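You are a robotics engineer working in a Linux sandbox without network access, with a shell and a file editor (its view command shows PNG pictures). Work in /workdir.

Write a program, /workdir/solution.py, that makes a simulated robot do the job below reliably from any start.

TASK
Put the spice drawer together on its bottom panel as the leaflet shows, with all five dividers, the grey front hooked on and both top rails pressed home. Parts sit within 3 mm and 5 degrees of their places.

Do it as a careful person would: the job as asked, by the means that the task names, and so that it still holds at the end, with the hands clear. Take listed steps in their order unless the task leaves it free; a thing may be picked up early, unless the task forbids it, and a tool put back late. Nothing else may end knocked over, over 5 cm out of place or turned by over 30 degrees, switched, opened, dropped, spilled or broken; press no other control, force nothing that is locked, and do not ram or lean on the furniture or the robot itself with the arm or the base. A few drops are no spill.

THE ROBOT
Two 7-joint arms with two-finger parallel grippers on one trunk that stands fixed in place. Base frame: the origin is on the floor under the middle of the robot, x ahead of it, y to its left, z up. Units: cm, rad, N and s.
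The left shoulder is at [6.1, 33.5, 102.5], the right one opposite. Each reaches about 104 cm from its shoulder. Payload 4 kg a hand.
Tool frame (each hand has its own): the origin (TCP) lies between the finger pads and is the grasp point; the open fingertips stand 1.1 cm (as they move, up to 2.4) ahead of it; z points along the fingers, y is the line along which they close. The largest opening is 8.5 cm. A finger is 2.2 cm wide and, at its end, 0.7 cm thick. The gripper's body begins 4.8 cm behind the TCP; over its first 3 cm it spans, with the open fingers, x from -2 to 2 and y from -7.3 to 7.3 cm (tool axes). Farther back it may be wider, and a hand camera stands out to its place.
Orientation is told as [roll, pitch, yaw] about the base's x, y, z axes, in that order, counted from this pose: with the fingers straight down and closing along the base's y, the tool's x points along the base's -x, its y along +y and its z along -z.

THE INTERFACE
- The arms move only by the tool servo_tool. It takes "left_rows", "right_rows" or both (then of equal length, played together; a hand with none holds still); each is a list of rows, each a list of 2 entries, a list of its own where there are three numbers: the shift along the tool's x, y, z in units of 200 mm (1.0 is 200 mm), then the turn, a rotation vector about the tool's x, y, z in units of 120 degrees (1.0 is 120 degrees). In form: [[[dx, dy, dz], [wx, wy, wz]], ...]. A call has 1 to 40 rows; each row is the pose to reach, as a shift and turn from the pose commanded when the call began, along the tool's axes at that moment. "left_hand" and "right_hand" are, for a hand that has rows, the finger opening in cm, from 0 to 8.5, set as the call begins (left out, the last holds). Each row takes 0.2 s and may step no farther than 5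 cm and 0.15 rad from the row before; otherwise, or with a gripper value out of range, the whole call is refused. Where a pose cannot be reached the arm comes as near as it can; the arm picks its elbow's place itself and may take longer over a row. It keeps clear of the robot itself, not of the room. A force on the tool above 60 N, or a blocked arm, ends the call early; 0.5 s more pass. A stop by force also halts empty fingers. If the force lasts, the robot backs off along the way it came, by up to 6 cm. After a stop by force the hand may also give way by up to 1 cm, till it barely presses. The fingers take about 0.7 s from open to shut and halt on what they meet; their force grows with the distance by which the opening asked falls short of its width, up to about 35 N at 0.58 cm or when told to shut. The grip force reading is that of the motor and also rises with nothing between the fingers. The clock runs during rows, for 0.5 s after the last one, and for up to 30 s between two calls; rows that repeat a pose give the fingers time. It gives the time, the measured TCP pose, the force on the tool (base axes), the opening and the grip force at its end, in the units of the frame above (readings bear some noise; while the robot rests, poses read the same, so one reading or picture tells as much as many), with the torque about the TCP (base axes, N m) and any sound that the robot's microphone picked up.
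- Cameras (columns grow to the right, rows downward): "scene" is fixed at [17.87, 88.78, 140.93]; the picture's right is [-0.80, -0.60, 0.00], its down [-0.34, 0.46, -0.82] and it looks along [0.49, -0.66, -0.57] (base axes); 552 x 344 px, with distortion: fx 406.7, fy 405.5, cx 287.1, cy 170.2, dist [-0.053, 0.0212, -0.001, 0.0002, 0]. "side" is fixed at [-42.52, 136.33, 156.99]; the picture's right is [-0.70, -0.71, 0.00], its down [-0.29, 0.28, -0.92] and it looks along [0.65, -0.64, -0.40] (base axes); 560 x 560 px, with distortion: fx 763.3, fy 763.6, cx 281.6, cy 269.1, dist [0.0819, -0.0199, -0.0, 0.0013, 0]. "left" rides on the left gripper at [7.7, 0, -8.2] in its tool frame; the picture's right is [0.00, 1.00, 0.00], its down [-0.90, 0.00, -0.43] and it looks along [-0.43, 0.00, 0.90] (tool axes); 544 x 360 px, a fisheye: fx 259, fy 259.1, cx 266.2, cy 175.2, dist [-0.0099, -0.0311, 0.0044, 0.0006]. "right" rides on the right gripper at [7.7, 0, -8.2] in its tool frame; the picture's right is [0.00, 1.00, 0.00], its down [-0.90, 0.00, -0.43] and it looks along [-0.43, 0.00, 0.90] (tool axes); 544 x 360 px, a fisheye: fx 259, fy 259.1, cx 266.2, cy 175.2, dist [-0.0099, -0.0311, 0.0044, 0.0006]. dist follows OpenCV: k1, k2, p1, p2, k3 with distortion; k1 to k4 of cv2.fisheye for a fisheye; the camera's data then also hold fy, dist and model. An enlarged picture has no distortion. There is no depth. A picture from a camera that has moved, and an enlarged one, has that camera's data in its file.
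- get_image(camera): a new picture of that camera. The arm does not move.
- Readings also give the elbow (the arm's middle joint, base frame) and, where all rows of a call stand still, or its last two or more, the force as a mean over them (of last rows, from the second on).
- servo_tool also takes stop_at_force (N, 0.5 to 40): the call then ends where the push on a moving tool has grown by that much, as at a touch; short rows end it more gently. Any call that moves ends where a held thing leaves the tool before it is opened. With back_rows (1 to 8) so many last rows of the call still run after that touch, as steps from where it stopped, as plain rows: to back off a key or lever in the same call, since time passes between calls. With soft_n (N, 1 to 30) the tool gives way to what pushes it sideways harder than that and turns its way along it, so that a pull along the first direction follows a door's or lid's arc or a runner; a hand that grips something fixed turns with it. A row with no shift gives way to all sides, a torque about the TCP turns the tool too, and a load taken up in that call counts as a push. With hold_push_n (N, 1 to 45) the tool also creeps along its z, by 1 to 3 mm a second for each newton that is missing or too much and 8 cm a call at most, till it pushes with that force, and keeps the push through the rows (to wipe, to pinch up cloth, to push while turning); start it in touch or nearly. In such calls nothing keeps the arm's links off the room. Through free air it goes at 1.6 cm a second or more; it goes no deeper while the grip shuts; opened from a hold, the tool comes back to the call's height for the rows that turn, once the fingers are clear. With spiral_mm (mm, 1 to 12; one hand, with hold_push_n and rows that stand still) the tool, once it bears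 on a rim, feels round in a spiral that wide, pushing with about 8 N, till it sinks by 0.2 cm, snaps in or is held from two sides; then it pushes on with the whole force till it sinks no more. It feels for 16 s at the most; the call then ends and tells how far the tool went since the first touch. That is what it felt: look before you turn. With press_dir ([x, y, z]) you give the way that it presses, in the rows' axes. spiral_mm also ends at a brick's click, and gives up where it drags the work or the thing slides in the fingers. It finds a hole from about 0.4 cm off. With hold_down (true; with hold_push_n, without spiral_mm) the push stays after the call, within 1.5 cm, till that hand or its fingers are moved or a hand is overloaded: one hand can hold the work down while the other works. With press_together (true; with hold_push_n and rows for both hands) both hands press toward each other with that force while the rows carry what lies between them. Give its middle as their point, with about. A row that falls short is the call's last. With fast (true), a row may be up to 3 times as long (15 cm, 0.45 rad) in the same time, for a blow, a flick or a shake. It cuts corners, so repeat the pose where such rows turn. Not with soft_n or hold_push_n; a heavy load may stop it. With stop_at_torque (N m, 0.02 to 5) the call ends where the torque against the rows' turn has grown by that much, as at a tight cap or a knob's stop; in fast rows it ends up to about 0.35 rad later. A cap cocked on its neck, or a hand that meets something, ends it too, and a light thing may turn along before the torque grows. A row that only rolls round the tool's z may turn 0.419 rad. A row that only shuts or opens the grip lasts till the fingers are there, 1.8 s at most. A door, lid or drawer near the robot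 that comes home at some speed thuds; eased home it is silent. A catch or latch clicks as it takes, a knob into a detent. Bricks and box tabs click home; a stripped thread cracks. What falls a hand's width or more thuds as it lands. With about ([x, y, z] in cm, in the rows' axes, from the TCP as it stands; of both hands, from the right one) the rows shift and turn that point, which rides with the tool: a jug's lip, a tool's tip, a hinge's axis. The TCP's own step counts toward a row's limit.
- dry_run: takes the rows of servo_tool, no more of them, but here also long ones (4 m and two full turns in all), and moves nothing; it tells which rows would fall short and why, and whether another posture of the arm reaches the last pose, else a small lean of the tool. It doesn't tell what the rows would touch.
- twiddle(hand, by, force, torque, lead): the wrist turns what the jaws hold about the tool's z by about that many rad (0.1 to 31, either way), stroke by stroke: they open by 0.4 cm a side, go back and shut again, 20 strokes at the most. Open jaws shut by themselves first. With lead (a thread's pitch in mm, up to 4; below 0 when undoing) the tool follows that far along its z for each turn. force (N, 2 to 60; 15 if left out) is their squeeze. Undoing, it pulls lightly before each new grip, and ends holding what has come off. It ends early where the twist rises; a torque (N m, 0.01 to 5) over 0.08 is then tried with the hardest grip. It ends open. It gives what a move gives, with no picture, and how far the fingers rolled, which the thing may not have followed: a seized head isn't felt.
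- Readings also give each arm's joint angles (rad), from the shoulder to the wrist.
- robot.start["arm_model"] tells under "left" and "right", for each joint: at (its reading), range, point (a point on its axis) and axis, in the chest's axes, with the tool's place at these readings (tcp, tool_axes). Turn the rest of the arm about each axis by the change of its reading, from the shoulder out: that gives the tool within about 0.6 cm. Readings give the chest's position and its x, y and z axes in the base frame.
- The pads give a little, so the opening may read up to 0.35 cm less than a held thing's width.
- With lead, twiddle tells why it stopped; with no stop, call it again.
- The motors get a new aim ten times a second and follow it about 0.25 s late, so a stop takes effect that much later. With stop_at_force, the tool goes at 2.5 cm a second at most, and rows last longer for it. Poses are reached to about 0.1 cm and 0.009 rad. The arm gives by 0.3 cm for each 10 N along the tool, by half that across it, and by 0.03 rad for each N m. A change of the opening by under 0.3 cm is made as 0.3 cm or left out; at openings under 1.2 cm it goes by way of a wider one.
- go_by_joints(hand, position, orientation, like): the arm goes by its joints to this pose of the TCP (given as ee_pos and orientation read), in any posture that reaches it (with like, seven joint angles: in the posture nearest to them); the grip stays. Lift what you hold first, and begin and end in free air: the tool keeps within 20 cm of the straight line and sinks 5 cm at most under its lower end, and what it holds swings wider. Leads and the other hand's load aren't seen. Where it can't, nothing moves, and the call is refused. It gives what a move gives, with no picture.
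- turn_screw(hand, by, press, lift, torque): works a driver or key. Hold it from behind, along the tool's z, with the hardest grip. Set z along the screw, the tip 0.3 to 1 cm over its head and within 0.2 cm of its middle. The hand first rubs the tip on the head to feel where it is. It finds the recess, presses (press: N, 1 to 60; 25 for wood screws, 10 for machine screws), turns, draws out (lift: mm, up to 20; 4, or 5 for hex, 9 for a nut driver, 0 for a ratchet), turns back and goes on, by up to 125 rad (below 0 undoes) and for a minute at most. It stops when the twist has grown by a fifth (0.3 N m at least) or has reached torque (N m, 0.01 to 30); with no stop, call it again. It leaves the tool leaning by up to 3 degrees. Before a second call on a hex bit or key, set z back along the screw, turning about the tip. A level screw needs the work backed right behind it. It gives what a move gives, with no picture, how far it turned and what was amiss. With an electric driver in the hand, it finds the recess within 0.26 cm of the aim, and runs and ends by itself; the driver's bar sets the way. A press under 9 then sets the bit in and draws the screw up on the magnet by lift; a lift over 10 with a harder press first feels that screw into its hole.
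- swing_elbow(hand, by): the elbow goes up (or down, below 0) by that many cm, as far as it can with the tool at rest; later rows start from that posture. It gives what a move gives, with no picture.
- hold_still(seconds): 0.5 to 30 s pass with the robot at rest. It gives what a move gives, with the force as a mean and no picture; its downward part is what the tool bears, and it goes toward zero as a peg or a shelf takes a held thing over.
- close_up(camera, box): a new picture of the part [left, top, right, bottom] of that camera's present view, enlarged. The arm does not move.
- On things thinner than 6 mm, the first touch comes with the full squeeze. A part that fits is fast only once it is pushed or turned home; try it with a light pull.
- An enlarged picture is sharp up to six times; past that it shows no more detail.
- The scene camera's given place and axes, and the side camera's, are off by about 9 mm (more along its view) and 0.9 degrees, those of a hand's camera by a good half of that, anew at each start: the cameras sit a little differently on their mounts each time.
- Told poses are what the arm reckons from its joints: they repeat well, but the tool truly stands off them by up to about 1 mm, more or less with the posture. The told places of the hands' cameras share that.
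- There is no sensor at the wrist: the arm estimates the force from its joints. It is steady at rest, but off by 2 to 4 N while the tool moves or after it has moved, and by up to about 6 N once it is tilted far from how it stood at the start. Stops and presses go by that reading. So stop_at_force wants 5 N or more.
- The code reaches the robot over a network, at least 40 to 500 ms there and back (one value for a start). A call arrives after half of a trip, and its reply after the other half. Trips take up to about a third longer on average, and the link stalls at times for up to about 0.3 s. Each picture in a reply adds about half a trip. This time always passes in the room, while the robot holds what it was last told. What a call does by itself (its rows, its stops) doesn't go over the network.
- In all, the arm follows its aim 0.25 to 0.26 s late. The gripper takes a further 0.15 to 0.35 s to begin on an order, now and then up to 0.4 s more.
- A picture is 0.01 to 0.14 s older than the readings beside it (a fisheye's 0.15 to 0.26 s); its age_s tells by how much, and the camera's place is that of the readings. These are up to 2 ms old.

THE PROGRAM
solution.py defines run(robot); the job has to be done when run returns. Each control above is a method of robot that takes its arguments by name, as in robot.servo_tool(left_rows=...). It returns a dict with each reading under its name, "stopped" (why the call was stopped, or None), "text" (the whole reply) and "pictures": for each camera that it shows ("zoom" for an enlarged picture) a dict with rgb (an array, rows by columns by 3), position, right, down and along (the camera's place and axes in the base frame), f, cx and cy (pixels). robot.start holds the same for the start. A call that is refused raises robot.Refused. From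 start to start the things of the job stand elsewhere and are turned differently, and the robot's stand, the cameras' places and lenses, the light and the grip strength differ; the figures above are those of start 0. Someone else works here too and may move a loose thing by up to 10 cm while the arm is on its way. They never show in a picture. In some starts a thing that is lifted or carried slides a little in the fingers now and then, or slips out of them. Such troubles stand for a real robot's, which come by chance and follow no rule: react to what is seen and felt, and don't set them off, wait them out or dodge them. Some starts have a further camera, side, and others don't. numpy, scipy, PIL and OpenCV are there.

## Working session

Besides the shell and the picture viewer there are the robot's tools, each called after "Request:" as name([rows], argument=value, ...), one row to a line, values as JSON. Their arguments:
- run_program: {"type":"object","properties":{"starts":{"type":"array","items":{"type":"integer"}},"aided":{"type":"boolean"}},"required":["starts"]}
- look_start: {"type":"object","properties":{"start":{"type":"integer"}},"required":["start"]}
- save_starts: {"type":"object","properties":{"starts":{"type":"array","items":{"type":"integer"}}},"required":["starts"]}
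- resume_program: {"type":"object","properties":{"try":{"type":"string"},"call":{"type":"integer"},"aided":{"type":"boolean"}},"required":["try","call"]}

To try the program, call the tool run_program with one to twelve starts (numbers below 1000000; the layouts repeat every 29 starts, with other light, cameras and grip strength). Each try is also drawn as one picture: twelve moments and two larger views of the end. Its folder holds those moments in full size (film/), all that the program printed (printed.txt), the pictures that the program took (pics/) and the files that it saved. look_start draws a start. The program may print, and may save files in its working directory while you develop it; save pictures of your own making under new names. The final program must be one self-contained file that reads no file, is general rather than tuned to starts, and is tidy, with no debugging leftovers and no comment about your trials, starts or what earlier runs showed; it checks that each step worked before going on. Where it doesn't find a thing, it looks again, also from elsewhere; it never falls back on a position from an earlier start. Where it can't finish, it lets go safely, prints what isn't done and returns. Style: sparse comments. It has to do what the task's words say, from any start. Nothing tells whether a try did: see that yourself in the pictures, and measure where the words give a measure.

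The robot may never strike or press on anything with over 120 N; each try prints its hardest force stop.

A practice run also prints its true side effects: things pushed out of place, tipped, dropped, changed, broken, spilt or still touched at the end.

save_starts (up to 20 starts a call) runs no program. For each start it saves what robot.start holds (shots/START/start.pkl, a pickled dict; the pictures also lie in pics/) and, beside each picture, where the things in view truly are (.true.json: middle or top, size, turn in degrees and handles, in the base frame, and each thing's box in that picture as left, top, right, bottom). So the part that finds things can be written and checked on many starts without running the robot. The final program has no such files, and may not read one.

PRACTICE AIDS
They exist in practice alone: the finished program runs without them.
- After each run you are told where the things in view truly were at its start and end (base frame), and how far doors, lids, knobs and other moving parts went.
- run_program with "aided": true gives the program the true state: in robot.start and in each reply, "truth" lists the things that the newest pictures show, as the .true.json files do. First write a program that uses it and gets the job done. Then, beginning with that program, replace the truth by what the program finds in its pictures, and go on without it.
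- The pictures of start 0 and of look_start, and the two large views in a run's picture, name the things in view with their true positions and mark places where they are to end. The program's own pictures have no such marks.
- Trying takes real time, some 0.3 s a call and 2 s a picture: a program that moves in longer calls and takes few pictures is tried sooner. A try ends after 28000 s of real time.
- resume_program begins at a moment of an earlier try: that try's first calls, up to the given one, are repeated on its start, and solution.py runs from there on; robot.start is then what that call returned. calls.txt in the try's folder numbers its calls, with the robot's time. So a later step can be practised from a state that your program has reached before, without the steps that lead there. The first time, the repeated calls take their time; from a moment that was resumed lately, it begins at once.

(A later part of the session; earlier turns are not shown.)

```bash
cd /workdir; cat src/a_geom.py src/b_parts.py src/c_vision.py
```

```text
"""Assembles the spice drawer. Units: cm, rad, N."""
import collections
import contextlib
import copy
import functools
import itertools
import math

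import cv2
import numpy as np
from scipy.spatial.transform import Rotation

HANDS = ("left", "right")
DOWN = np.diag([-1.0, 1.0, -1.0])


def pose(p=(0, 0, 0), rotvec=(0, 0, 0)):
    T = np.eye(4)
    T[:3, :3] = cv2.Rodrigues(np.array(rotvec, float))[0]
    T[:3, 3] = p
    return T


def frame(p, R):
    T = pose(p)
    T[:3, :3] = R
    return T


def flat(x, y, z, yaw=0.0):
    return pose((x, y, z), (0, 0, yaw))


def inv(T):
    return frame(-T[:3, :3].T @ T[:3, 3], T[:3, :3].T)


def twist(T):
    return np.r_[T[:3, 3], Rotation.from_matrix(T[:3, :3]).as_rotvec()]


def apply(T, P):
    return np.asarray(P, float) @ T[:3, :3].T + T[:3, 3]


def raised(T, dz):
    return pose((0, 0, dz)) @ T


def yaw_of(T):
    return math.atan2(T[1, 0], T[0, 0])


def unit(v):
    v = np.asarray(v, float)
    return v / np.maximum(np.linalg.norm(v, axis=-1, keepdims=True), 1e-9)


def span(x, y, z):
    return [[min(x), min(y), min(z)], [max(x), max(y), max(z)]]


class Shape:
    """A union of boxes, with points along its outer edges. Trim hides what lies behind it but gives no edges."""

    def __init__(self, boxes, trim=(), step=0.7):
        solid = np.array(boxes, float).reshape(-1, 2, 3)
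        self.boxes = np.array(list(boxes) + list(trim), float)
        self.lo, self.hi = self.boxes[:, 0].min(0), self.boxes[:, 1].max(0)
        rows = []
        for a in range(3):
            b, c = (a + 1) % 3, (a + 2) % 3
            cuts = np.unique(solid[:, :, a].round(4))
            for u, v in sorted({(p[i, b], p[j, c]) for p in solid for i in (0, 1) for j in (0, 1)}):
                probe = np.zeros((len(cuts) - 1, 4, 3))
                probe[..., a] = (cuts[1:] + cuts[:-1])[:, None] / 2
                probe[..., b] = u + np.array([-1, -1, 1, 1]) * 0.005
                probe[..., c] = v + np.array([-1, 1, -1, 1]) * 0.005
                filled = ((probe[..., None, :] > solid[:, 0]) & (probe[..., None, :] < solid[:, 1])).all(-1).any(-1)
                corner = np.where(filled.sum(1) == 1, filled.argmax(1), -1)
                for k, run in itertools.groupby(range(len(corner)), lambda i: corner[i]):
                    run = list(run)
                    start, length = cuts[run[0]], cuts[run[-1] + 1] - cuts[run[0]]
                    if k < 0 or length < 0.3:
                        continue
                    n = max(2 if length > 0.5 else 1, round(length / step))
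                    for i in range(n):
                        row = np.zeros((4, 3))
                        row[0, [a, b, c]] = start + 0.06 + (length - 0.12) * (i + 0.5) / n, u, v
                        row[1, a] = (length - 0.12) / n
                        row[2, b] = 1 if k < 2 else -1
                        row[3, c] = 1 if k % 2 == 0 else -1
                        rows.append(row)
        rows = np.array(rows).reshape(-1, 4, 3)
        self.points, self.along, self.normals = rows[:, 0], rows[:, 1], rows[:, 2:]

    def hits(self, origin, points):
        """Which of the sight lines from origin to the points pass through the shape."""
        with np.errstate(divide="ignore", invalid="ignore"):
            k = 1 / (points - origin + 1e-12)

        def through(boxes, k):
            t0, t1 = (boxes[:, 0] - origin) * k[:, None], (boxes[:, 1] - origin) * k[:, None]
            near, far = np.minimum(t0, t1).max(-1), np.maximum(t0, t1).min(-1)
            return ((near < far) & (far > 0) & (near < 1)).any(1)

        hit = through(np.array([[self.lo, self.hi]]), k)
        hit[hit] = through(self.boxes, k[hit])
        return hit

    def distance(self, points):
        gap = np.maximum(self.boxes[:, 0] - points[:, None], points[:, None] - self.boxes[:, 1])
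        return (np.linalg.norm(np.maximum(gap, 0), axis=-1) + np.minimum(gap.max(-1), 0)).min(1)


# The height of the bench, and the y at which a higher one adjoins it.
BENCH, BENCH_END = 74.0, -45.0

# Each part's axes: x along it, z up, origin in the middle of its underside. Grooves and hooks face +y.
SIGNS = (-1, 1)
PANEL_TOP, WALL = 1.2, 5.6
SIDE_Y, END_X, FRONT_X = 11.35, 10.9, 13.45
DARK_Y, LIGHT_X = (-3.6, 3.6), (-5.4, 0.0, 5.4)
PEG_X, HOOK_X = 8.125, 7.2
GROOVE = 0.4


def around(centre, half):
    return centre - half, centre + half


def between(length, cuts):
    ends = [-length / 2] + [c + s * w / 2 for c, w in sorted(cuts) for s in SIGNS] + [length / 2]
    return list(zip(ends[::2], ends[1::2]))


def grooved(length, thick, grooves):
    t = thick / 2
    return [span(around(0, length / 2), (-t, t - GROOVE), (0, WALL))] + [
        span(x, (t - GROOVE, t), (0, WALL)) for x in between(length, grooves)]


def slotted(length, slots, whole, cut):
    return [span(around(0, length / 2), (-0.3, 0.3), whole)] + [
        span(x, (-0.3, 0.3), cut) for x in between(length, [(c, 0.7) for c in slots])]


SHAPES = {
    "panel": Shape([span((-12.5, 12.5), (-12, 12), (0, PANEL_TOP))] + [
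        span(around(a * PEG_X, 1.09), around(b * SIDE_Y, 0.28), (PANEL_TOP, 2.36)) for a in SIGNS for b in SIGNS]),
    "side": Shape(grooved(24.96, 1.3, [(x, 0.7) for x in LIGHT_X] + [(s * END_X, 1.3) for s in SIGNS]),
                  [span(around(s * PEG_X, 0.3), (-0.3, 0.3), (WALL, 6.4)) for s in SIGNS]),
    "end": Shape(grooved(22.1, 1.2, [(y, 0.7) for y in DARK_Y])),
    "dark": Shape(slotted(21.3, LIGHT_X, (0, 2.45), (2.45, 5))),
    "light": Shape(slotted(22.1, DARK_Y, (2.55, 5), (0, 2.55))),
    "rail": Shape([span((-12.48, 12.48), (-0.64, 0.64), (0, 1.27))]),
    "front": Shape([span((-12.83, 12.83), (-0.89, 0.89), (0, 8.77))] + [
        box for s in SIGNS for box in (span(around(s * HOOK_X, 0.9), (0.89, 3.44), (6.55, 6.8)),
                                       span(around(s * HOOK_X, 0.9), (3.19, 3.44), (5.2, 6.55)))],
                   [span((-5.2, 5.2), (-3.1, -2.2), (3.9, 4.9))]),
}
HEIGHT = {"panel": PANEL_TOP, "side": WALL, "end": WALL, "dark": 5.0, "light": 5.0, "rail": 1.27, "front": 8.77}
THICK = {"panel": 24.0, "side": 1.3, "end": 1.2, "dark": 0.6, "light": 0.6, "rail": 1.3, "front": 1.8}


def fingertip(opening):
    return 2.38 - 1.28 * (opening / 8.5) ** 2.2


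def gripper_boxes(opening, whole=False):
    w, tip = opening / 2, fingertip(opening)
    boxes = [span((-3.9, 3.9), (-4.4, 4.4), (-15, -6.6))]
    for s in SIGNS:
        boxes += [span((-1.2, 1.2), (s * w, s * (w + 0.9)), (tip - 2, tip)),
                  span((-1.2, 1.2), (s * w, s * (w + 1.5)), (tip - 4.2, tip - 2)),
                  span((-2, 2), (s * w, s * max(w + 3.1, 4.8)), (-8, tip - 4.2))]
    if whole:
        boxes += [span((3.9, 10.5), (-3, 3), (-13, -7)), span((-4.7, 4.7), (-4.7, 4.7), (-36, -15))]
    return boxes


def gripper_shape(opening, whole=False):
    return Shape([], gripper_boxes(opening, whole))


@functools.cache
def solid_gripper(opening):
    return Shape(gripper_boxes(opening, whole=True), step=1.0)


class Node:
    """A rigid transform, and how far it may lie from its first value (per axis; 0 fixes the axis)."""

    def __init__(self, T, sigma=(0,) * 6):
        self.T = np.array(T)
        self.loosen(sigma)

    def loosen(self, sigma):
        self.prior, self.sigma = self.T.copy(), np.array(sigma, float)


class Chained:
    chain = ()

    @property
    def T(self):
        T = np.eye(4)
        for node in self.chain:
            T = T @ node.T
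        return T


class Body(Chained):
    def __init__(self, shape, chain, kind=None):
        self.shape, self.chain, self.kind = shape, list(chain), kind
        self.home, self.first_hold, self.seat = None, None, None


def camera_pose(picture):
    axes = np.array([picture["right"], picture["down"], picture["along"]]).T
    return frame(picture["position"], Rotation.from_matrix(axes).as_matrix())


class View(Chained):
    def __init__(self, picture, chain, screens=()):
        self.picture, self.chain, self.screens = picture, list(chain), list(screens)
        self.rgb = np.asarray(picture["rgb"], np.float32)
        self.size = np.array(self.rgb.shape[1::-1])

    def pixels(self, P):
        """Pixels of points given in the camera's own axes."""
        p = self.picture
        k = p.get("dist")
        if p.get("model") == "fisheye":
            r = np.hypot(P[..., 0], P[..., 1]) + 1e-9
            a = np.minimum(np.arctan2(r, P[..., 2]), 1.5)
            xy = P[..., :2] * (a * (1 + k[0] * a**2 + k[1] * a**4 + k[2] * a**6 + k[3] * a**8) / r)[..., None]
        else:
            xy = P[..., :2] / np.maximum(P[..., 2:], 1e-3)
            if k is not None:
                r2 = np.minimum((xy**2).sum(-1, keepdims=True), 1.5)
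                xy = xy * (1 + k[0] * r2 + k[1] * r2**2)
        return xy * [p["f"], p.get("fy", p["f"])] + [p["cx"], p["cy"]]

    def project(self, P):
        return self.pixels(apply(inv(self.T), P))

    def sees(self, P, bodies=(), border=3):
        T = self.T
        local = apply(inv(T), P)
        uv = self.pixels(local)
        ok = (uv > border).all(1) & (uv < self.size - 1 - border).all(1) & (unit(local)[:, 2] > 0.5)
        for body in list(bodies) + self.screens:
            back = inv(body.T)
            ok[ok] = ~body.shape.hits(apply(back, T[:3, 3]), apply(back, P[ok]))
        return ok

    def sample(self, image, uv):
        uv = uv.astype(np.float32)
        return cv2.remap(image, uv[..., 0], uv[..., 1], cv2.INTER_LINEAR, borderMode=cv2.BORDER_REPLICATE)


class Edges:
    """The visible edge points of a body in a view, with the picture's contrast across each of them."""
    HALF = 24

    def __init__(self, view, body, scene, reach):
        self.view, self.body = view, body
        shape, T, C = body.shape, body.T, view.T
        P, normals = apply(T, shape.points), shape.normals @ T[:3, :3].T
        facing = np.einsum("ijk,ik->ij", normals, unit(C[:3, 3] - P))
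        ok = facing.max(1) > 0.12
        ok[ok] = view.sees(P[ok] + 0.03 * normals[ok].sum(1), scene)
        D = shape.along @ T[:3, :3].T
        tangent = view.project(P + D / 2) - view.project(P - D / 2)
        scale = view.picture["f"] / np.linalg.norm(P - C[:3, 3], axis=1)
        length = np.linalg.norm(tangent, axis=1)
        ok &= length > 0.2 * scale * np.linalg.norm(D, axis=1)
        self.index = np.flatnonzero(ok)
        self.n = len(self.index)
        if not self.n:
            return
        self.local, self.scale, self.facing, tangent = shape.points[ok], scale[ok], facing[ok], tangent[ok]
        self.uv = view.project(P[ok])
        self.normal = unit(tangent[:, ::-1] * [-1, 1])
        self.pitch = max(0.5, reach * np.median(self.scale) / self.HALF)
        offsets = np.arange(-self.HALF - 1, self.HALF + 2) * self.pitch
        line = self.uv[:, None] + offsets[:, None] * self.normal[:, None]
        image = cv2.GaussianBlur(view.rgb, (0, 0), max(0.7, 0.7 * self.pitch))
        profile = sum(view.sample(image, line + t * tangent[:, None]) for t in np.linspace(-0.4, 0.4, 5)) / 5
        slope = (profile[:, 2:] - profile[:, :-2]) * max(1, 1 / self.pitch)
        grey = slope.mean(-1, keepdims=True)
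        c = np.sqrt(grey[..., 0] ** 2 + 3 * ((slope - grey) ** 2).sum(-1))
        contrast = c[:, 1:-1] / (profile[:, 2:-2].mean(-1) + 25)
        peak = (c[:, 1:-1] >= c[:, :-2]) & (c[:, 1:-1] > c[:, 2:]) & (contrast > 0.025)
        bend = np.minimum(c[:, :-2] - 2 * c[:, 1:-1] + c[:, 2:], -1e-6)
        self.peak_at = offsets[2:-2] + self.pitch * np.clip(0.5 * (c[:, :-2] - c[:, 2:]) / bend, -0.5, 0.5)
        self.peak = np.where(peak, contrast / (contrast + 0.12), 0)

    def shift(self):
        """How far each point has moved across its edge since the contrast was read (px)."""
        return ((self.view.project(apply(self.body.T, self.local)) - self.uv) * self.normal).sum(1)

    def jacobians(self):
        view = self.view
        P = apply(self.body.T, self.local)
        uv = view.project(P)
        pull = np.stack([((view.project(P + 0.01 * e) - uv) * self.normal).sum(1) / 0.01 for e in np.eye(3)], 1)
        found = {}
        for chain, sign in ((self.body.chain, 1), (view.chain, -1)):
            T = np.eye(4)
            for node in chain:
                T = T @ node.T
                if node.sigma.any():
                    g = sign * pull @ T[:3, :3]
                    found[node] = found.get(node, 0) + np.c_[g, np.cross(apply(inv(T), P), g)]
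        return found

    def match(self, width):
        """Distance to the likeliest contrast peak (px) and its weight, for a tolerance in cm."""
        miss = self.peak_at - self.shift()[:, None]
        tolerance = np.maximum(width * self.scale, 0.8)[:, None]
        like = self.peak * np.exp(-0.5 * (miss / tolerance) ** 2)
        best = like.argmax(1)[:, None]
        return np.take_along_axis(miss, best, 1)[:, 0], np.take_along_axis(like, best, 1)[:, 0]

    def likeness(self):
        """How surely each point lies on an edge of the picture, from 0 to 1."""
        return np.minimum(self.match(0.05)[1] / 0.4, 1)


def read_edges(views, bodies, scene, reach):
    scene = list(dict.fromkeys(list(bodies) + list(scene)))
    found = (Edges(v, b, scene, reach) for v in views for b in bodies)
    return [e for e in found if e.n]


def fit(views, bodies, scene=(), widths=(0.2, 0.1, 0.05, 0.035)):
    """Moves all loose nodes until the bodies' edges lie on the pictures' edges. Returns the nodes' covariances."""
    covariance = {}
    for width in widths:
        edges = read_edges(views, bodies, scene, 3.5 * width)
        nodes = list(dict.fromkeys(n for x in list(views) + list(bodies) for n in x.chain if n.sigma.any()))
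        if not nodes:
            break
        slot = {node: slice(6 * i, 6 * i + 6) for i, node in enumerate(nodes)}
        stiffness = np.concatenate([np.maximum(n.sigma, 1e-6) ** -2.0 for n in nodes])
        rows = []
        for e in edges:
            J = np.zeros((e.n, 6 * len(nodes)))
            for node, block in e.jacobians().items():
                J[:, slot[node]] = block
            rows.append(J)
        for _ in range(5):
            H = np.diag(stiffness)
            g = -stiffness * np.concatenate([twist(inv(n.prior) @ n.T) for n in nodes])
            for e, J in zip(edges, rows):
                miss, weight = e.match(width)
                weight = weight / (1.0 + (0.04 * e.scale) ** 2)
                H += J.T @ (J * weight[:, None])
                g += J.T @ (weight * miss)
            step = np.linalg.solve(H, g)
            for node in nodes:
                node.T = node.T @ pose(step[slot[node]][:3], step[slot[node]][3:])
        full = np.linalg.inv(H)
        covariance = {node: full[slot[node], slot[node]] for node in nodes}
    return covariance


def support(views, bodies, scene=()):
    """The share of the bodies' visible edges that lie on contrast peaks; each axis of a body counts alike."""
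    edges = read_edges(views, bodies, scene, 0.25)
    if sum(e.n for e in edges) < 12:
        return 0.0
    like = np.concatenate([e.likeness() for e in edges])
    axis = np.concatenate([e.body.shape.along[e.index].argmax(1) for e in edges])
    counts = np.bincount(axis, minlength=3)
    weights = np.minimum(counts, 8) * [1, 1, 0.5]
    return float(np.bincount(axis, like, 3) / np.maximum(counts, 1) @ weights / weights.sum())
```

```bash
cd /workdir; cat src/d_arms.py src/e_find.py
```

```text
# Limits for the distance from shoulder to wrist.
MAX_STRETCH, EASY_STRETCH, MIN_STRETCH = 72.3, 69.0, 33.0


class Trouble(Exception):
    pass


class Slipped(Trouble):
    """The held part has slid in the fingers, or out of them."""


class Stuck(Trouble):
    """An arm does not get to where it was sent."""


class Kinematics:
    def __init__(self, model, chest):
        self.rest, self.limits = np.array(model["at"]), np.array(model["range"])
        self.points, self.axes = apply(chest, model["point"]), unit(model["axis"]) @ chest[:3, :3].T
        self.tool = chest @ frame(model["tcp"], Rotation.from_matrix(np.array(model["tool_axes"]).T).as_matrix())
        self.skew = np.array([np.cross(np.eye(3), a) for a in self.axes])
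        self.skew2 = self.skew @ self.skew
        self.shoulder = np.r_[self.points[0, :2], self.points[1, 2]]
        self.wrist = apply(inv(self.tool), self.points[5])

    def forward(self, q):
        """The tool's pose, and each joint's point and axis."""
        d = (q - self.rest)[:, None, None]
        turns = np.eye(3) + np.sin(d) * self.skew + (1 - np.cos(d)) * self.skew2
        R, t, points, axes = np.eye(3), np.zeros(3), np.empty((7, 3)), np.empty((7, 3))
        for i in range(7):
            points[i], axes[i] = R @ self.points[i] + t, R @ self.axes[i]
            R = R @ turns[i]
            t = points[i] - R @ self.points[i]
        return frame(t, R) @ self.tool, points, axes

    def skeleton(self, q):
        """Points along the arm, from the shoulder to the hand's camera."""
        tool, points, _ = self.forward(q)
        joints = [self.shoulder, points[3], points[5], tool[:3, 3], apply(tool, (8, 0, -9))]
        return np.concatenate([np.linspace(a, b, 6) for a, b in zip(joints, joints[1:])])

    def stretch(self, T):
        return np.linalg.norm(apply(T, self.wrist) - self.shoulder)

    def solve(self, T, q, settle=0, margin=0.15):
        """Joint angles for T near q, or None. The first settle steps also bring the elbow up."""
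        for k in range(settle + 25):
            now, points, axes = self.forward(q)
            error = np.r_[(T[:3, 3] - now[:3, 3]) / 30, cv2.Rodrigues(T[:3, :3] @ now[:3, :3].T)[0].ravel()]
            if k >= settle and np.linalg.norm(error) < 1e-3:
                return q
            J = np.r_[np.cross(axes, now[:3, 3] - points).T / 30, axes.T]
            back = J.T @ np.linalg.inv(J @ J.T + 1e-3 * np.eye(6))
            step = back @ error
            if k < settle:
                step[2] -= 0.7 * q[2]
                step -= back @ (J @ step - error)
            q = np.clip(q + step * min(1, 0.5 / (np.abs(step).max() + 1e-9)),
                        self.limits[:, 0] + margin, self.limits[:, 1] - margin)
        return None

    def posture(self, T):
        """Elbow-up joint angles for T, or None."""
        if not MIN_STRETCH - 3 < self.stretch(T) < MAX_STRETCH:
            return None
        way = apply(T, self.wrist) - self.shoulder
        q = np.array([math.atan2(way[1], way[0]) * np.sign(self.axes[0, 2]), 0.7, 0, 1.3, 0, 0.9, 0])
        spin = inv(self.forward(q)[0]) @ T
        turn = math.atan2(spin[1, 0] - spin[0, 1], spin[0, 0] + spin[1, 1]) * (self.axes[6] @ self.tool[:3, 2])
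        for wrist in (turn, turn - math.copysign(2 * math.pi, turn)):
            q[6] = np.clip(wrist, -2.8, 2.8)
            found = self.solve(T, q, settle=10)
            if found is not None:
                return found
        return None


def blend(A, B, t):
    d = twist(inv(A) @ B)
    return A @ pose(t * d[:3], t * d[3:])


def densify(start, poses, pace, turn=0.13):
    rows = []
    for T in poses:
        d = twist(inv(start) @ T)
        n = max(1, math.ceil(max(np.linalg.norm(d[:3]) / pace, np.linalg.norm(d[3:]) / turn)))
        rows += [blend(start, T, k / n) for k in range(1, n + 1)]
        start = T
    return rows


class Arm:
    def __init__(self, robot, hand, readings):
        self.robot, self.hand, self.readings = robot, hand, readings
        start = robot.start
        chest = frame(start["chest position"], np.array(start["chest axes"]).T)
        self.kin = Kinematics(start["arm_model"][hand], chest)
        self.lens = View(start["pictures"][hand], [])
        self.told_mount = inv(frame(self.T[:3, 3], self.kin.tool[:3, :3])) @ camera_pose(start["pictures"][hand])
        self.mount = Node(self.told_mount, (0.5, 0.5, 0.5, 0.01, 0.01, 0.01))
        self.aim = self.T
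        self.other, self.calibrated, self.snaps, self.bad_grasps = None, False, 0, []
        self.load, self.load_width = None, 0.0

    def read(self, name):
        return np.array(self.readings[f"{self.hand}_{name}"], float)

    @property
    def T(self):
        return frame(self.read("ee_pos"), Rotation.from_euler("xyz", self.read("orientation")).as_matrix() @ DOWN)

    @property
    def q(self):
        return self.read("joint angles")

    @property
    def hold(self):
        """The held part's pose in the tool's axes."""
        return self.load.chain[1].T

    @property
    def opening(self):
        return float(self.read("grip_width"))

    def failed_at(self, T):
        """How often a grasp at this pose (or at each of these) went wrong."""
        return sum((np.abs(T - bad) * (1, 1, 1, 0.02)).max((-2, -1)) < 0.07 for bad in self.bad_grasps)

    def unload(self):
        """Counts the held part as left where it is now."""
        part, T, self.load = self.load, self.T @ self.hold, None
        part.chain = [Node(T)]
        return part

    def note(self, reply):
        self.readings.update(reply)
        self.snaps += any(line.startswith("heard") and "snap" in line for line in reply["text"].splitlines())
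        if self.load and self.opening < self.load_width - 0.35:
            part, self.aim = self.unload(), self.T
            raise Slipped(f"the {part.kind} slipped out of the {self.hand} hand")
        return reply

    def play(self, rows, grip=None, **options):
        """Plays poses as servo rows. Returns why the arm stopped or fell short, or None."""
        while rows:
            steps = [twist(inv(self.aim) @ T) for T in rows[:40]]
            n = next((i for i, d in enumerate(steps) if np.linalg.norm(d[3:]) > 2.8), len(steps))
            call = {self.hand + "_rows": [[list(d[:3] / 20), list(d[3:] * 1.5 / math.pi)] for d in steps[:n]]}
            if grip is not None:
                call[self.hand + "_hand"], grip = float(grip), None
            reply = self.note(self.robot.servo_tool(**call, **options))
            self.aim, rows = rows[n - 1], rows[n:]
            short = [line for line in reply["text"].splitlines() if line.startswith(self.hand + " hand")]
            if reply["stopped"] or short or "hold_push_n" in options:
                self.aim = self.T
            if reply["stopped"] or short:
                return reply["stopped"] or short[0]
        return None

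    def move(self, *poses, grip=None, pace=4.0, **options):
        return self.play(densify(self.aim, poses, pace), grip, **options)

    def go(self, *poses, grip=None, pace=4.0):
        """Moves through free air, and makes sure that the tool got there."""
        for _ in range(3):
            why = self.move(*poses, grip=grip, pace=pace)
            miss = twist(inv(self.T) @ poses[-1])
            shift, turn = np.linalg.norm(miss[:3]), np.linalg.norm(miss[3:])
            if shift < 0.12 and turn < 0.012:
                self.aim = blend(self.aim, self.T, 0.15)
                return
            if why and (shift > 2 or turn > 0.1) and (len(poses) > 1 or "left the tool" not in why):
                break
            self.aim, poses = self.T, poses[-1:]
        if shift > 0.3 or turn > 0.03:
            raise Stuck(f"the {self.hand} arm did not arrive ({why})")

    def grip(self, opening):
        self.play([self.aim] * 5, opening)

    def hop(self, T, q):
        """Goes to T by the joints, into the posture nearest to q. Returns whether the robot took that."""
        angles = Rotation.from_matrix(T[:3, :3] @ DOWN).as_euler("xyz")
        try:
            self.note(self.robot.go_by_joints(hand=self.hand, position=T[:3, 3].tolist(), orientation=angles.tolist(),
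                                              **({} if q is None else {"like": q.tolist()})))
        except self.robot.Refused:
            return False
        self.aim = self.T
        return True

    def jump(self, T):
        """Goes to T by the joints, into the usual posture: at once, or else in steps that stay high over the bench."""
        goal, points = self.kin.posture(T), solid_gripper(8.5).points
        if self.load:
            points = np.r_[points, apply(self.hold, self.load.shape.points)]
        elif self.hop(T, goal):
            return True
        if goal is None:
            return False
        for q in np.linspace(self.q, goal, 2 + int(np.abs(goal - self.q).max() / 0.6))[1:]:
            P = self.kin.forward(q)[0]
            there = self.hop(raised(P, max(BENCH + 13 - apply(P, points)[:, 2].min(), 0)), q)
        return there

    def drawn_in(self, T, limit=EASY_STRETCH):
        """T, shifted level toward the shoulder or away from it until the arm reaches it with ease."""
        way = apply(T, self.kin.wrist) - self.kin.shoulder
        near, far = (math.sqrt(max(stretch**2 - way[2] ** 2, 400)) for stretch in (MIN_STRETCH, limit))
        return pose(np.r_[np.clip(np.linalg.norm(way[:2]), near, far) * unit(way[:2]) - way[:2], 0]) @ T

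    def follows(self, rows):
        """The postures along the rows, if the arm can follow them from where it stands."""
        q, postures = self.q, []
        for T in rows:
            q = self.kin.solve(T, q, settle=1, margin=0.08)
            if q is None:
                return None
            postures.append(q)
        return postures

    def swing(self, A, B, long_way, lead):
        """Poses from A to B. The tool turns about the vertical one way or the other, ahead of its shift by lead."""
        spin = B[:3, :3] @ A[:3, :3].T
        yaw = math.atan2(spin[1, 0] - spin[0, 1], spin[0, 0] + spin[1, 1])
        yaw -= math.copysign(2 * math.pi, yaw) * long_way
        unturned = frame(B[:3, 3], flat(0, 0, 0, -yaw)[:3, :3] @ B[:3, :3])
        poses = []
        for t in np.linspace(0, 1, 3 + int(abs(yaw) / 0.4 + np.linalg.norm(B[:3, 3] - A[:3, 3]) / 12))[1:]:
            T = blend(A, unturned, t - lead * t * (1 - t))
            turn = flat(0, 0, 0, yaw * (t + lead * t * (1 - t)))
            poses.append(self.drawn_in(frame(T[:3, 3], turn[:3, :3] @ T[:3, :3])))
        return poses

    def travel(self, before, after, grip=None):
        """Goes through the poses before, across in free air, and through the poses after."""
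        A = before[-1] if before else self.aim
        goal, routes = self.kin.posture(after[-1]), []
        for long_way, lead in itertools.product((False, True), (0, 1, -1)):
            poses = list(before) + self.swing(A, after[0], long_way, lead) + list(after)
            postures = self.follows(densify(self.aim, poses, 8, 0.3))
            if postures and (goal is None or np.abs(postures[-1] - goal).max() < 1.5):
                return self.go(*poses, grip=grip)
            routes += [poses] * bool(postures)
        if not (routes and self.load):
            self.go(*before, self.drawn_in(raised(A, 0 if self.load else 5)), grip=grip)
            if self.jump(self.drawn_in(raised(after[0], 5))):
                return self.go(*after)
        if not routes:
            raise Stuck(f"the {self.hand} arm finds no way there")
        self.go(*routes[0], grip=grip)

    def look(self, points=None, sigma=(0,) * 6):
        """A view from the hand's camera: the whole picture, or an enlargement of the part that holds the points."""
        if points is None:
            picture = self.robot.get_image(camera=self.hand)["pictures"][self.hand]
        else:
            uv = self.lens.pixels(apply(inv(self.T @ self.mount.T), points))
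            low = np.clip(uv.min(0) - 6, 0, self.lens.size - 50)
            high = np.clip(uv.max(0) + 6, low + 50, self.lens.size)
            picture = self.robot.close_up(camera=self.hand, box=[int(v) for v in (*low, *high)])["pictures"]["zoom"]
        tool = Node(camera_pose(picture) @ inv(self.told_mount), sigma)
        return View(picture, [tool, self.mount], [
            Body(gripper_shape(self.opening), [tool]),
            Body(gripper_shape(self.other.opening, whole=True), [Node(self.other.T)])])


# Ranges of the warmth (log of red over blue) and of the lightness of each part's top, counted from those of the bench.
MAPLE, WALNUT = ((0.17, 0.5), (0.0, 0.45)), ((0.45, 0.85), (-1.0, -0.22))
TINT = {"panel": MAPLE, "side": MAPLE, "end": MAPLE, "dark": WALNUT, "rail": WALNUT,
        "light": ((0.44, 0.88), (-0.18, 0.35)), "front": ((-0.06, 0.14), (0.1, 0.48))}


def tints(view):
    logs = np.log(view.rgb + 8)
    both = np.dstack([logs[..., 0] - logs[..., 2], logs.mean(-1)])
    greyish = (both[..., 1] > 4.2) & (np.abs(both[..., 0]) < 0.2)
    return both - (np.median(both[greyish], 0) if greyish.mean() > 0.05 else np.float32([0, 5.1]))


def tint_match(both, glare, kind):
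    """How like the part's colour each pixel is. Where the picture is overexposed, it may read too low."""
    low, high = np.float32(TINT[kind]).T
    off = (both - np.clip(both, low, high)) / np.float32([0.05, 0.08])
    return np.exp(-0.5 * (np.where(glare[..., None], np.maximum(off, 0), off) ** 2).sum(-1))


def from_above(view, image, z, step, radius):
    """The image as it would look from above if all lay at height z, the part of it in sight, and its middle."""
    middle = view.T[:2, 3] + 6 * view.T[:2, 2] - 4 * view.T[:2, 1]
    ticks = np.arange(-round(radius / step), round(radius / step) + 1) * step
    grid = np.dstack([*np.meshgrid(middle[0] + ticks, middle[1] + ticks), np.full((len(ticks),) * 2, z)])
    few = grid[::4, ::4]
    seen = view.sees(few.reshape(-1, 3)).reshape(few.shape[:2]).astype(np.float32)
    return view.sample(image, view.project(grid)), cv2.resize(seen, grid.shape[:2]), middle


def rectangles(view, kind, z, length, width, count):
    """Places (x, y, yaw) where the picture shows a level rectangle of this size and the part's tint at height z."""
    step = 0.2 if width < 10 else 0.4
    image, seen, middle = from_above(view, np.dstack([tints(view), view.rgb[..., 0]]), z, step, 38)
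    image, glare = image[..., :2].copy(), image[..., 2] > 246
    dx, dy = (cv2.Sobel(image, cv2.CV_32F, *d) / 8 for d in ((1, 0), (0, 1)))
    power = (dx**2 + dy**2).sum(-1) + 0.025**2
    straight, diagonal = (dx**2 - dy**2).sum(-1) / power * seen, 2 * (dx * dy).sum(-1) / power * seen
    colour = tint_match(image, glare, kind) * seen + 0.5 * (1 - seen)
    size = image.shape[0]
    long, wide = round(length / step), max(1, round(width / step))
    a, b = round(length / 2 / step), width / 2 / step
    found = []
    for yaw in np.arange(0, math.pi, 0.03):
        turn = cv2.getRotationMatrix2D(((size - 1) / 2,) * 2, math.degrees(yaw), 1)
        across = cv2.warpAffine(straight * math.cos(2 * yaw) + diagonal * math.sin(2 * yaw), turn, (size, size))
        hidden = 0.35 * (1 - cv2.warpAffine(seen, turn, (size, size)))
        lines = np.maximum(-across, hidden)
        flanks = cv2.dilate(cv2.blur(lines, (long - 3, 1)), np.ones((2, 1)))
        beyond = cv2.blur(lines, (round(1.2 / step), 1))
        tips = cv2.dilate(cv2.blur(np.maximum(across, hidden), (1, max(1, wide - 2))), np.ones((1, 3)))
        up, down, past = math.ceil(b), -math.floor(b), a + round(0.9 / step)
        score = np.minimum(np.roll(flanks, up, 0), np.roll(flanks, down, 0))
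        score += 0.35 * (np.roll(tips, a, 1) + np.roll(tips, -a, 1))
        beyond = np.minimum(np.roll(beyond, round(b), 0), np.roll(beyond, -round(b), 0))
        score -= 0.15 * (np.roll(beyond, past, 1) + np.roll(beyond, -past, 1))
        score *= cv2.blur(cv2.warpAffine(colour, turn, (size, size)), (long - 3, max(1, wide - 2)))
        peaks = np.argwhere((score > 0.45) & (score == cv2.dilate(score, np.ones((5, 9)))))
        for row, column in peaks:
            place = apply(flat(*middle, 0, yaw), np.array([column - (size - 1) / 2, row - (size - 1) / 2, 0]) * step)
            found.append((score[row, column], place[0], place[1], yaw))
    kept = []
    for _, x, y, yaw in sorted(found, reverse=True):
        offsets = [apply(inv(flat(k[0], k[1], 0, k[2])), (x, y, 0)) for k in kept]
        if not any(abs(d[0]) < 1.2 and abs(d[1]) < 0.5 + width / 4 and abs(math.sin(yaw - k[2])) < 0.2
                   for d, k in zip(offsets, kept)):
            kept.append((x, y, yaw))
        if len(kept) == count:
            break
    return kept


def top_only(shape, z):
    top = copy.copy(shape)
    keep = shape.points[:, 2] > z
    top.points, top.along, top.normals = shape.points[keep], shape.along[keep], shape.normals[keep]
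    return top


def buried(kind, T, scene, margin=0.1):
    """Whether the middle plane of a part at T would lie within the bench, or within the margin of other bodies."""
    P = apply(T, [(x, 0, z * HEIGHT[kind]) for x in range(-10, 11) for z in (0.2, 0.5, 0.8)])
    inside = [P[:, 2] < BENCH + 0.1] + [b.shape.distance(apply(inv(b.T), P)) < margin for b in scene]
    return np.any(inside, 0).mean() > 0.4


def standing(views, kind, floor, scene, count):
    """Upright parts of one kind with their undersides near the height floor, each with its score, best first."""
    shape = SHAPES[kind]
    outline = top_only(shape, HEIGHT[kind] - 0.8) if kind in ("side", "end", "dark", "light") else shape
    turns = {"side": (0, 2), "end": (0, 2), "front": (0, 2), "panel": (0, 1)}.get(kind, (0,))
    found = []
    for view in views:
        for x, y, yaw in rectangles(view, kind, floor + HEIGHT[kind], 2 * shape.hi[0], THICK[kind], count):
            for turn in turns:
                T = flat(x, y, floor, yaw + turn * math.pi / 2)
                if any(np.abs(twist(inv(T) @ b.T) * [1, 2, 0, 0, 0, 10]).max() < 0.5 for _, b in found):
                    continue
                body = Body(outline, [Node(T, (0.4, 0.3, 0.7 if kind == "panel" else 0.1, 0, 0, 0.02))], kind)
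                near = [v for v in views if v is view or np.linalg.norm(v.T[:2, 3] - (x, y)) < 26]
                fit(near, [body], scene, widths=(0.5, 0.25, 0.1, 0.05) if kind == "panel" else (0.2, 0.1, 0.05))
                found.append((support(near, [body], scene), body))
                body.shape = shape
    return sorted(found, key=lambda f: -f[0])


def distinct(ends, tolerance, count):
    """Which lines (pairs of complex ends, per view) are the first that run along no earlier one in any view."""
    kept, left = [], np.arange(len(ends))
    while len(left) and len(kept) < count:
        p, q = ends[left[0], :, :1], ends[left[0], :, 1:]
        kept.append(left[0])
        left = left[np.abs(((ends[left] - p) * np.abs(q - p) / (q - p)).imag).mean(2).min(1) > tolerance]
    return kept


class Overhead:
    """A view redrawn as from straight above, where straight edges are straight; and the ends of the long ones."""
    STEP, RADIUS, LENGTH = 0.125, 27, 18

    def __init__(self, view, z):
        image, seen, middle = from_above(view, np.log(view.rgb + 8), z, self.STEP, self.RADIUS)
        self.eye, self.corner = view.T[:3, 3], np.r_[middle - self.RADIUS, z]
        slope = cv2.Sobel(image, cv2.CV_32F, 1, 0) + 1j * cv2.Sobel(image, cv2.CV_32F, 0, 1)
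        self.field = (slope**2).sum(-1) / ((np.abs(slope) ** 2).sum(-1) + 0.1) * seen
        size, long, found = len(image), round(self.LENGTH / self.STEP), []
        for yaw in np.arange(0, math.pi, 0.015):
            turn = cv2.getRotationMatrix2D((size // 2,) * 2, math.degrees(yaw), 1)
            across = self.field.real * math.cos(2 * yaw) + self.field.imag * math.sin(2 * yaw)
            lines = cv2.blur(cv2.warpAffine(-across, turn, (size, size)), (long, 1))
            for row, column in np.argwhere((lines > 0.35) & (lines == cv2.dilate(lines, np.ones((3, long))))):
                ends = np.array([(column - size // 2 + s * long / 2, row - size // 2, 0) for s in SIGNS])
                found.append((-lines[row, column], apply(flat(*middle, z, yaw), ends * self.STEP)))
        ends = np.reshape([ends for _, ends in sorted(found, key=lambda f: f[0])], (-1, 2, 3))
        self.ends = ends[distinct(self.pixels(ends)[:, None], 3.5, 120)]

    def pixels(self, P):
        way = P - self.eye
        xy = (self.eye - self.corner)[:2] + way[..., :2] * (self.corner[2] - self.eye[2]) / way[..., 2:]
        return xy @ (1, 1j) / self.STEP

    def strength(self, P, along):
        """How clearly the picture shows an edge through each point in its direction, from -1 to 1."""
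        at = self.pixels(P)
        rows, columns = (np.clip(v.round(), 0, len(self.field) - 1).astype(int) for v in (at.imag, at.real))
        return -(self.field[rows, columns] * np.exp(-2j * np.angle(self.pixels(P + 0.1 * along) - at))).real


def loose_edges(overheads, scene, near):
    """The ends of straight edges that all views agree on, near a point and off the known bodies; best first."""
    lines = []
    for a, b in itertools.permutations(overheads, 2):
        planes = np.cross(b.ends[:, 0] - b.eye, b.ends[:, 1] - b.eye)
        reach = (planes @ (b.eye - a.eye)) / ((a.ends - a.eye) @ planes.T + 1e-9)
        ends = (a.eye + (a.ends - a.eye)[:, None] * reach.transpose(0, 2, 1)[..., None]).reshape(-1, 2, 3)
        heights, apart = ends[..., 2] - BENCH, np.linalg.norm((ends.mean(1) - near)[:, :2], axis=1)
        lines.append(ends[(heights.min(1) > -0.3) & (heights.max(1) < 15) & (np.ptp(heights, axis=1) < 10) & (apart < 20)])
    lines = np.concatenate(lines)
    P = np.linspace(lines[:, 0], lines[:, 1], 16, axis=1)
    clear = np.mean([o.strength(P, unit(lines[:, 1:] - lines[:, :1])) for o in overheads], (0, 2))
    lines = lines[np.argsort(-clear)[:(clear > 0.3).sum()]]
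    lines = lines[distinct(np.stack([o.pixels(lines) for o in overheads], 1), 2.5, 100)]
    return [line for line in lines
            if all(b.shape.distance(apply(inv(b.T), np.linspace(*line, 12))).mean() > 0.35 for b in scene)]


def boards_along(overheads, shape, line, lengthwise):
    """The likeliest pose of a plain board that has the line as one of its long edges."""
    x = unit(line[1] - line[0]) * np.sign((line[1] - line[0]) @ lengthwise)
    y = unit(np.cross((0, 0, 1), x))
    slack = max(shape.hi[0] - np.linalg.norm(line[1] - line[0]) / 2, 0) + 0.6
    rolls = np.array([frame(line.mean(0), np.c_[x, y, np.cross(x, y)]) @ pose(rotvec=(roll, 0, 0)) @ pose((0, s, 0))
                      for roll in np.arange(0, 2 * math.pi, 0.06) for s in (shape.lo[1], shape.hi[1])])

    def scores(T, axis):
        some, total, count = shape.along[:, axis] > 0, 0, 1e-6
        P, D, N0, N1 = (v[some] @ T[:, :3, :3].transpose(0, 2, 1)
                        for v in (shape.points, shape.along, *shape.normals.transpose(1, 0, 2)))
        P = P + T[:, None, :3, 3]
        for o in overheads:
            seen = np.maximum(*((N * unit(o.eye - P)).sum(-1) for N in (N0, N1))) > 0.1
            total, count = total + (o.strength(P, D) * seen).sum(1), count + seen.sum(1)
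        return total / count

    T = np.array([T @ pose((s, 0, 0)) for T in rolls[np.argsort(-scores(rolls, 0))[:24]]
                  for s in np.arange(-slack, slack, 0.2)])
    score = scores(T, 0) + 0.7 * scores(T, 2) + 0.2 * scores(T, 1)
    return score.max(), T[score.argmax()]


def fallen(views, kind, scene, lost, guesses):
    """The pose of a part that was dropped at the pose lost and may lie any way up, or None."""
    shape, t = SHAPES[kind], THICK[kind] / 2
    plain = Shape([span(around(0, shape.hi[0]), (-t, t), (0, HEIGHT[kind]))], step=1.2)
    overheads = [Overhead(view, BENCH + 4) for view in views]
    boards = [boards_along(overheads, plain, line, lost[:3, 0]) for line in loose_edges(overheads, scene, lost[:3, 3])]
    eye = np.mean([o.eye for o in overheads], 0)
    boards = [pose(nearer * unit(eye - T[:3, 3])) @ T for rank, (_, T) in enumerate(sorted(boards, key=lambda b: -b[0]))
              for nearer in ((0, 0.6, -0.6) if rank < 4 else (0,))]
    boards = [T for T in boards if not buried(kind, T, scene)][:16]
    fits = [(15, None)]
    for start, weight in [(T, 2) for T in guesses] + [(T, 1) for T in boards]:
        ways_up = [start, start @ pose((0, 0, HEIGHT[kind]), (math.pi, 0, 0))][:3 - weight]
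        scores, evidence = [], []
        for T in ways_up:
            body = Body(shape, [Node(T, (0.3, 0.3, 0.3, 0.1 / weight**3, 0.03, 0.03))])
            fit(views, [body], scene)
            if not buried(kind, body.T, scene):
                like = np.concatenate([[]] + [e.likeness() for e in read_edges(views, [body], scene, 0.25)])
                scores.append(weight * len(like) * (support(views, [body], scene) - 0.72))
                evidence.append(((like - 0.4).sum(), body.T))
        if scores:
            fits.append((max(scores), max(evidence, key=lambda e: e[0])[1]))
    return max(fits, key=lambda f: f[0])[1]


def hole_contrast(view, T):
    """How much darker than the wood beside them the holes in a rail at T look; middling if they are out of sight."""
    P = apply(T, [[(s * PEG_X + shift + d, 0, 0) for d in (0, -0.8, 0.8)]
                  for s in SIGNS for shift in np.linspace(-0.4, 0.4, 9)])
    light = np.log(view.sample(view.rgb[..., 0], view.project(P)) + 8)
    seen = view.sees(P.reshape(-1, 3)).reshape(-1, 3).all(1) & (unit(P[:, 0] - view.T[:3, 3]) @ T[:3, 2] > 0.4)
    return max((light[:, 1:].min(1) - light[:, 0])[seen], default=0.3)


def refit(views, part, scene):
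    """Follows a standing part that may have been nudged."""
    node, start = part.chain[0], part.T
    fits = [(0.78, start)]
    for shift in (0, 0.4, -0.4, 0.8, -0.8):
        node.T = start @ pose((0, shift, 0))
        node.loosen((0.3, 0.3, 0.05, 0.03, 0.01, 0.02))
        fit(views, [part], scene)
        fits.append((support(views, [part], scene), node.T))
        if fits[-1][0] > 0.88:
            break
    node.T = max(fits, key=lambda f: f[0])[1]
```

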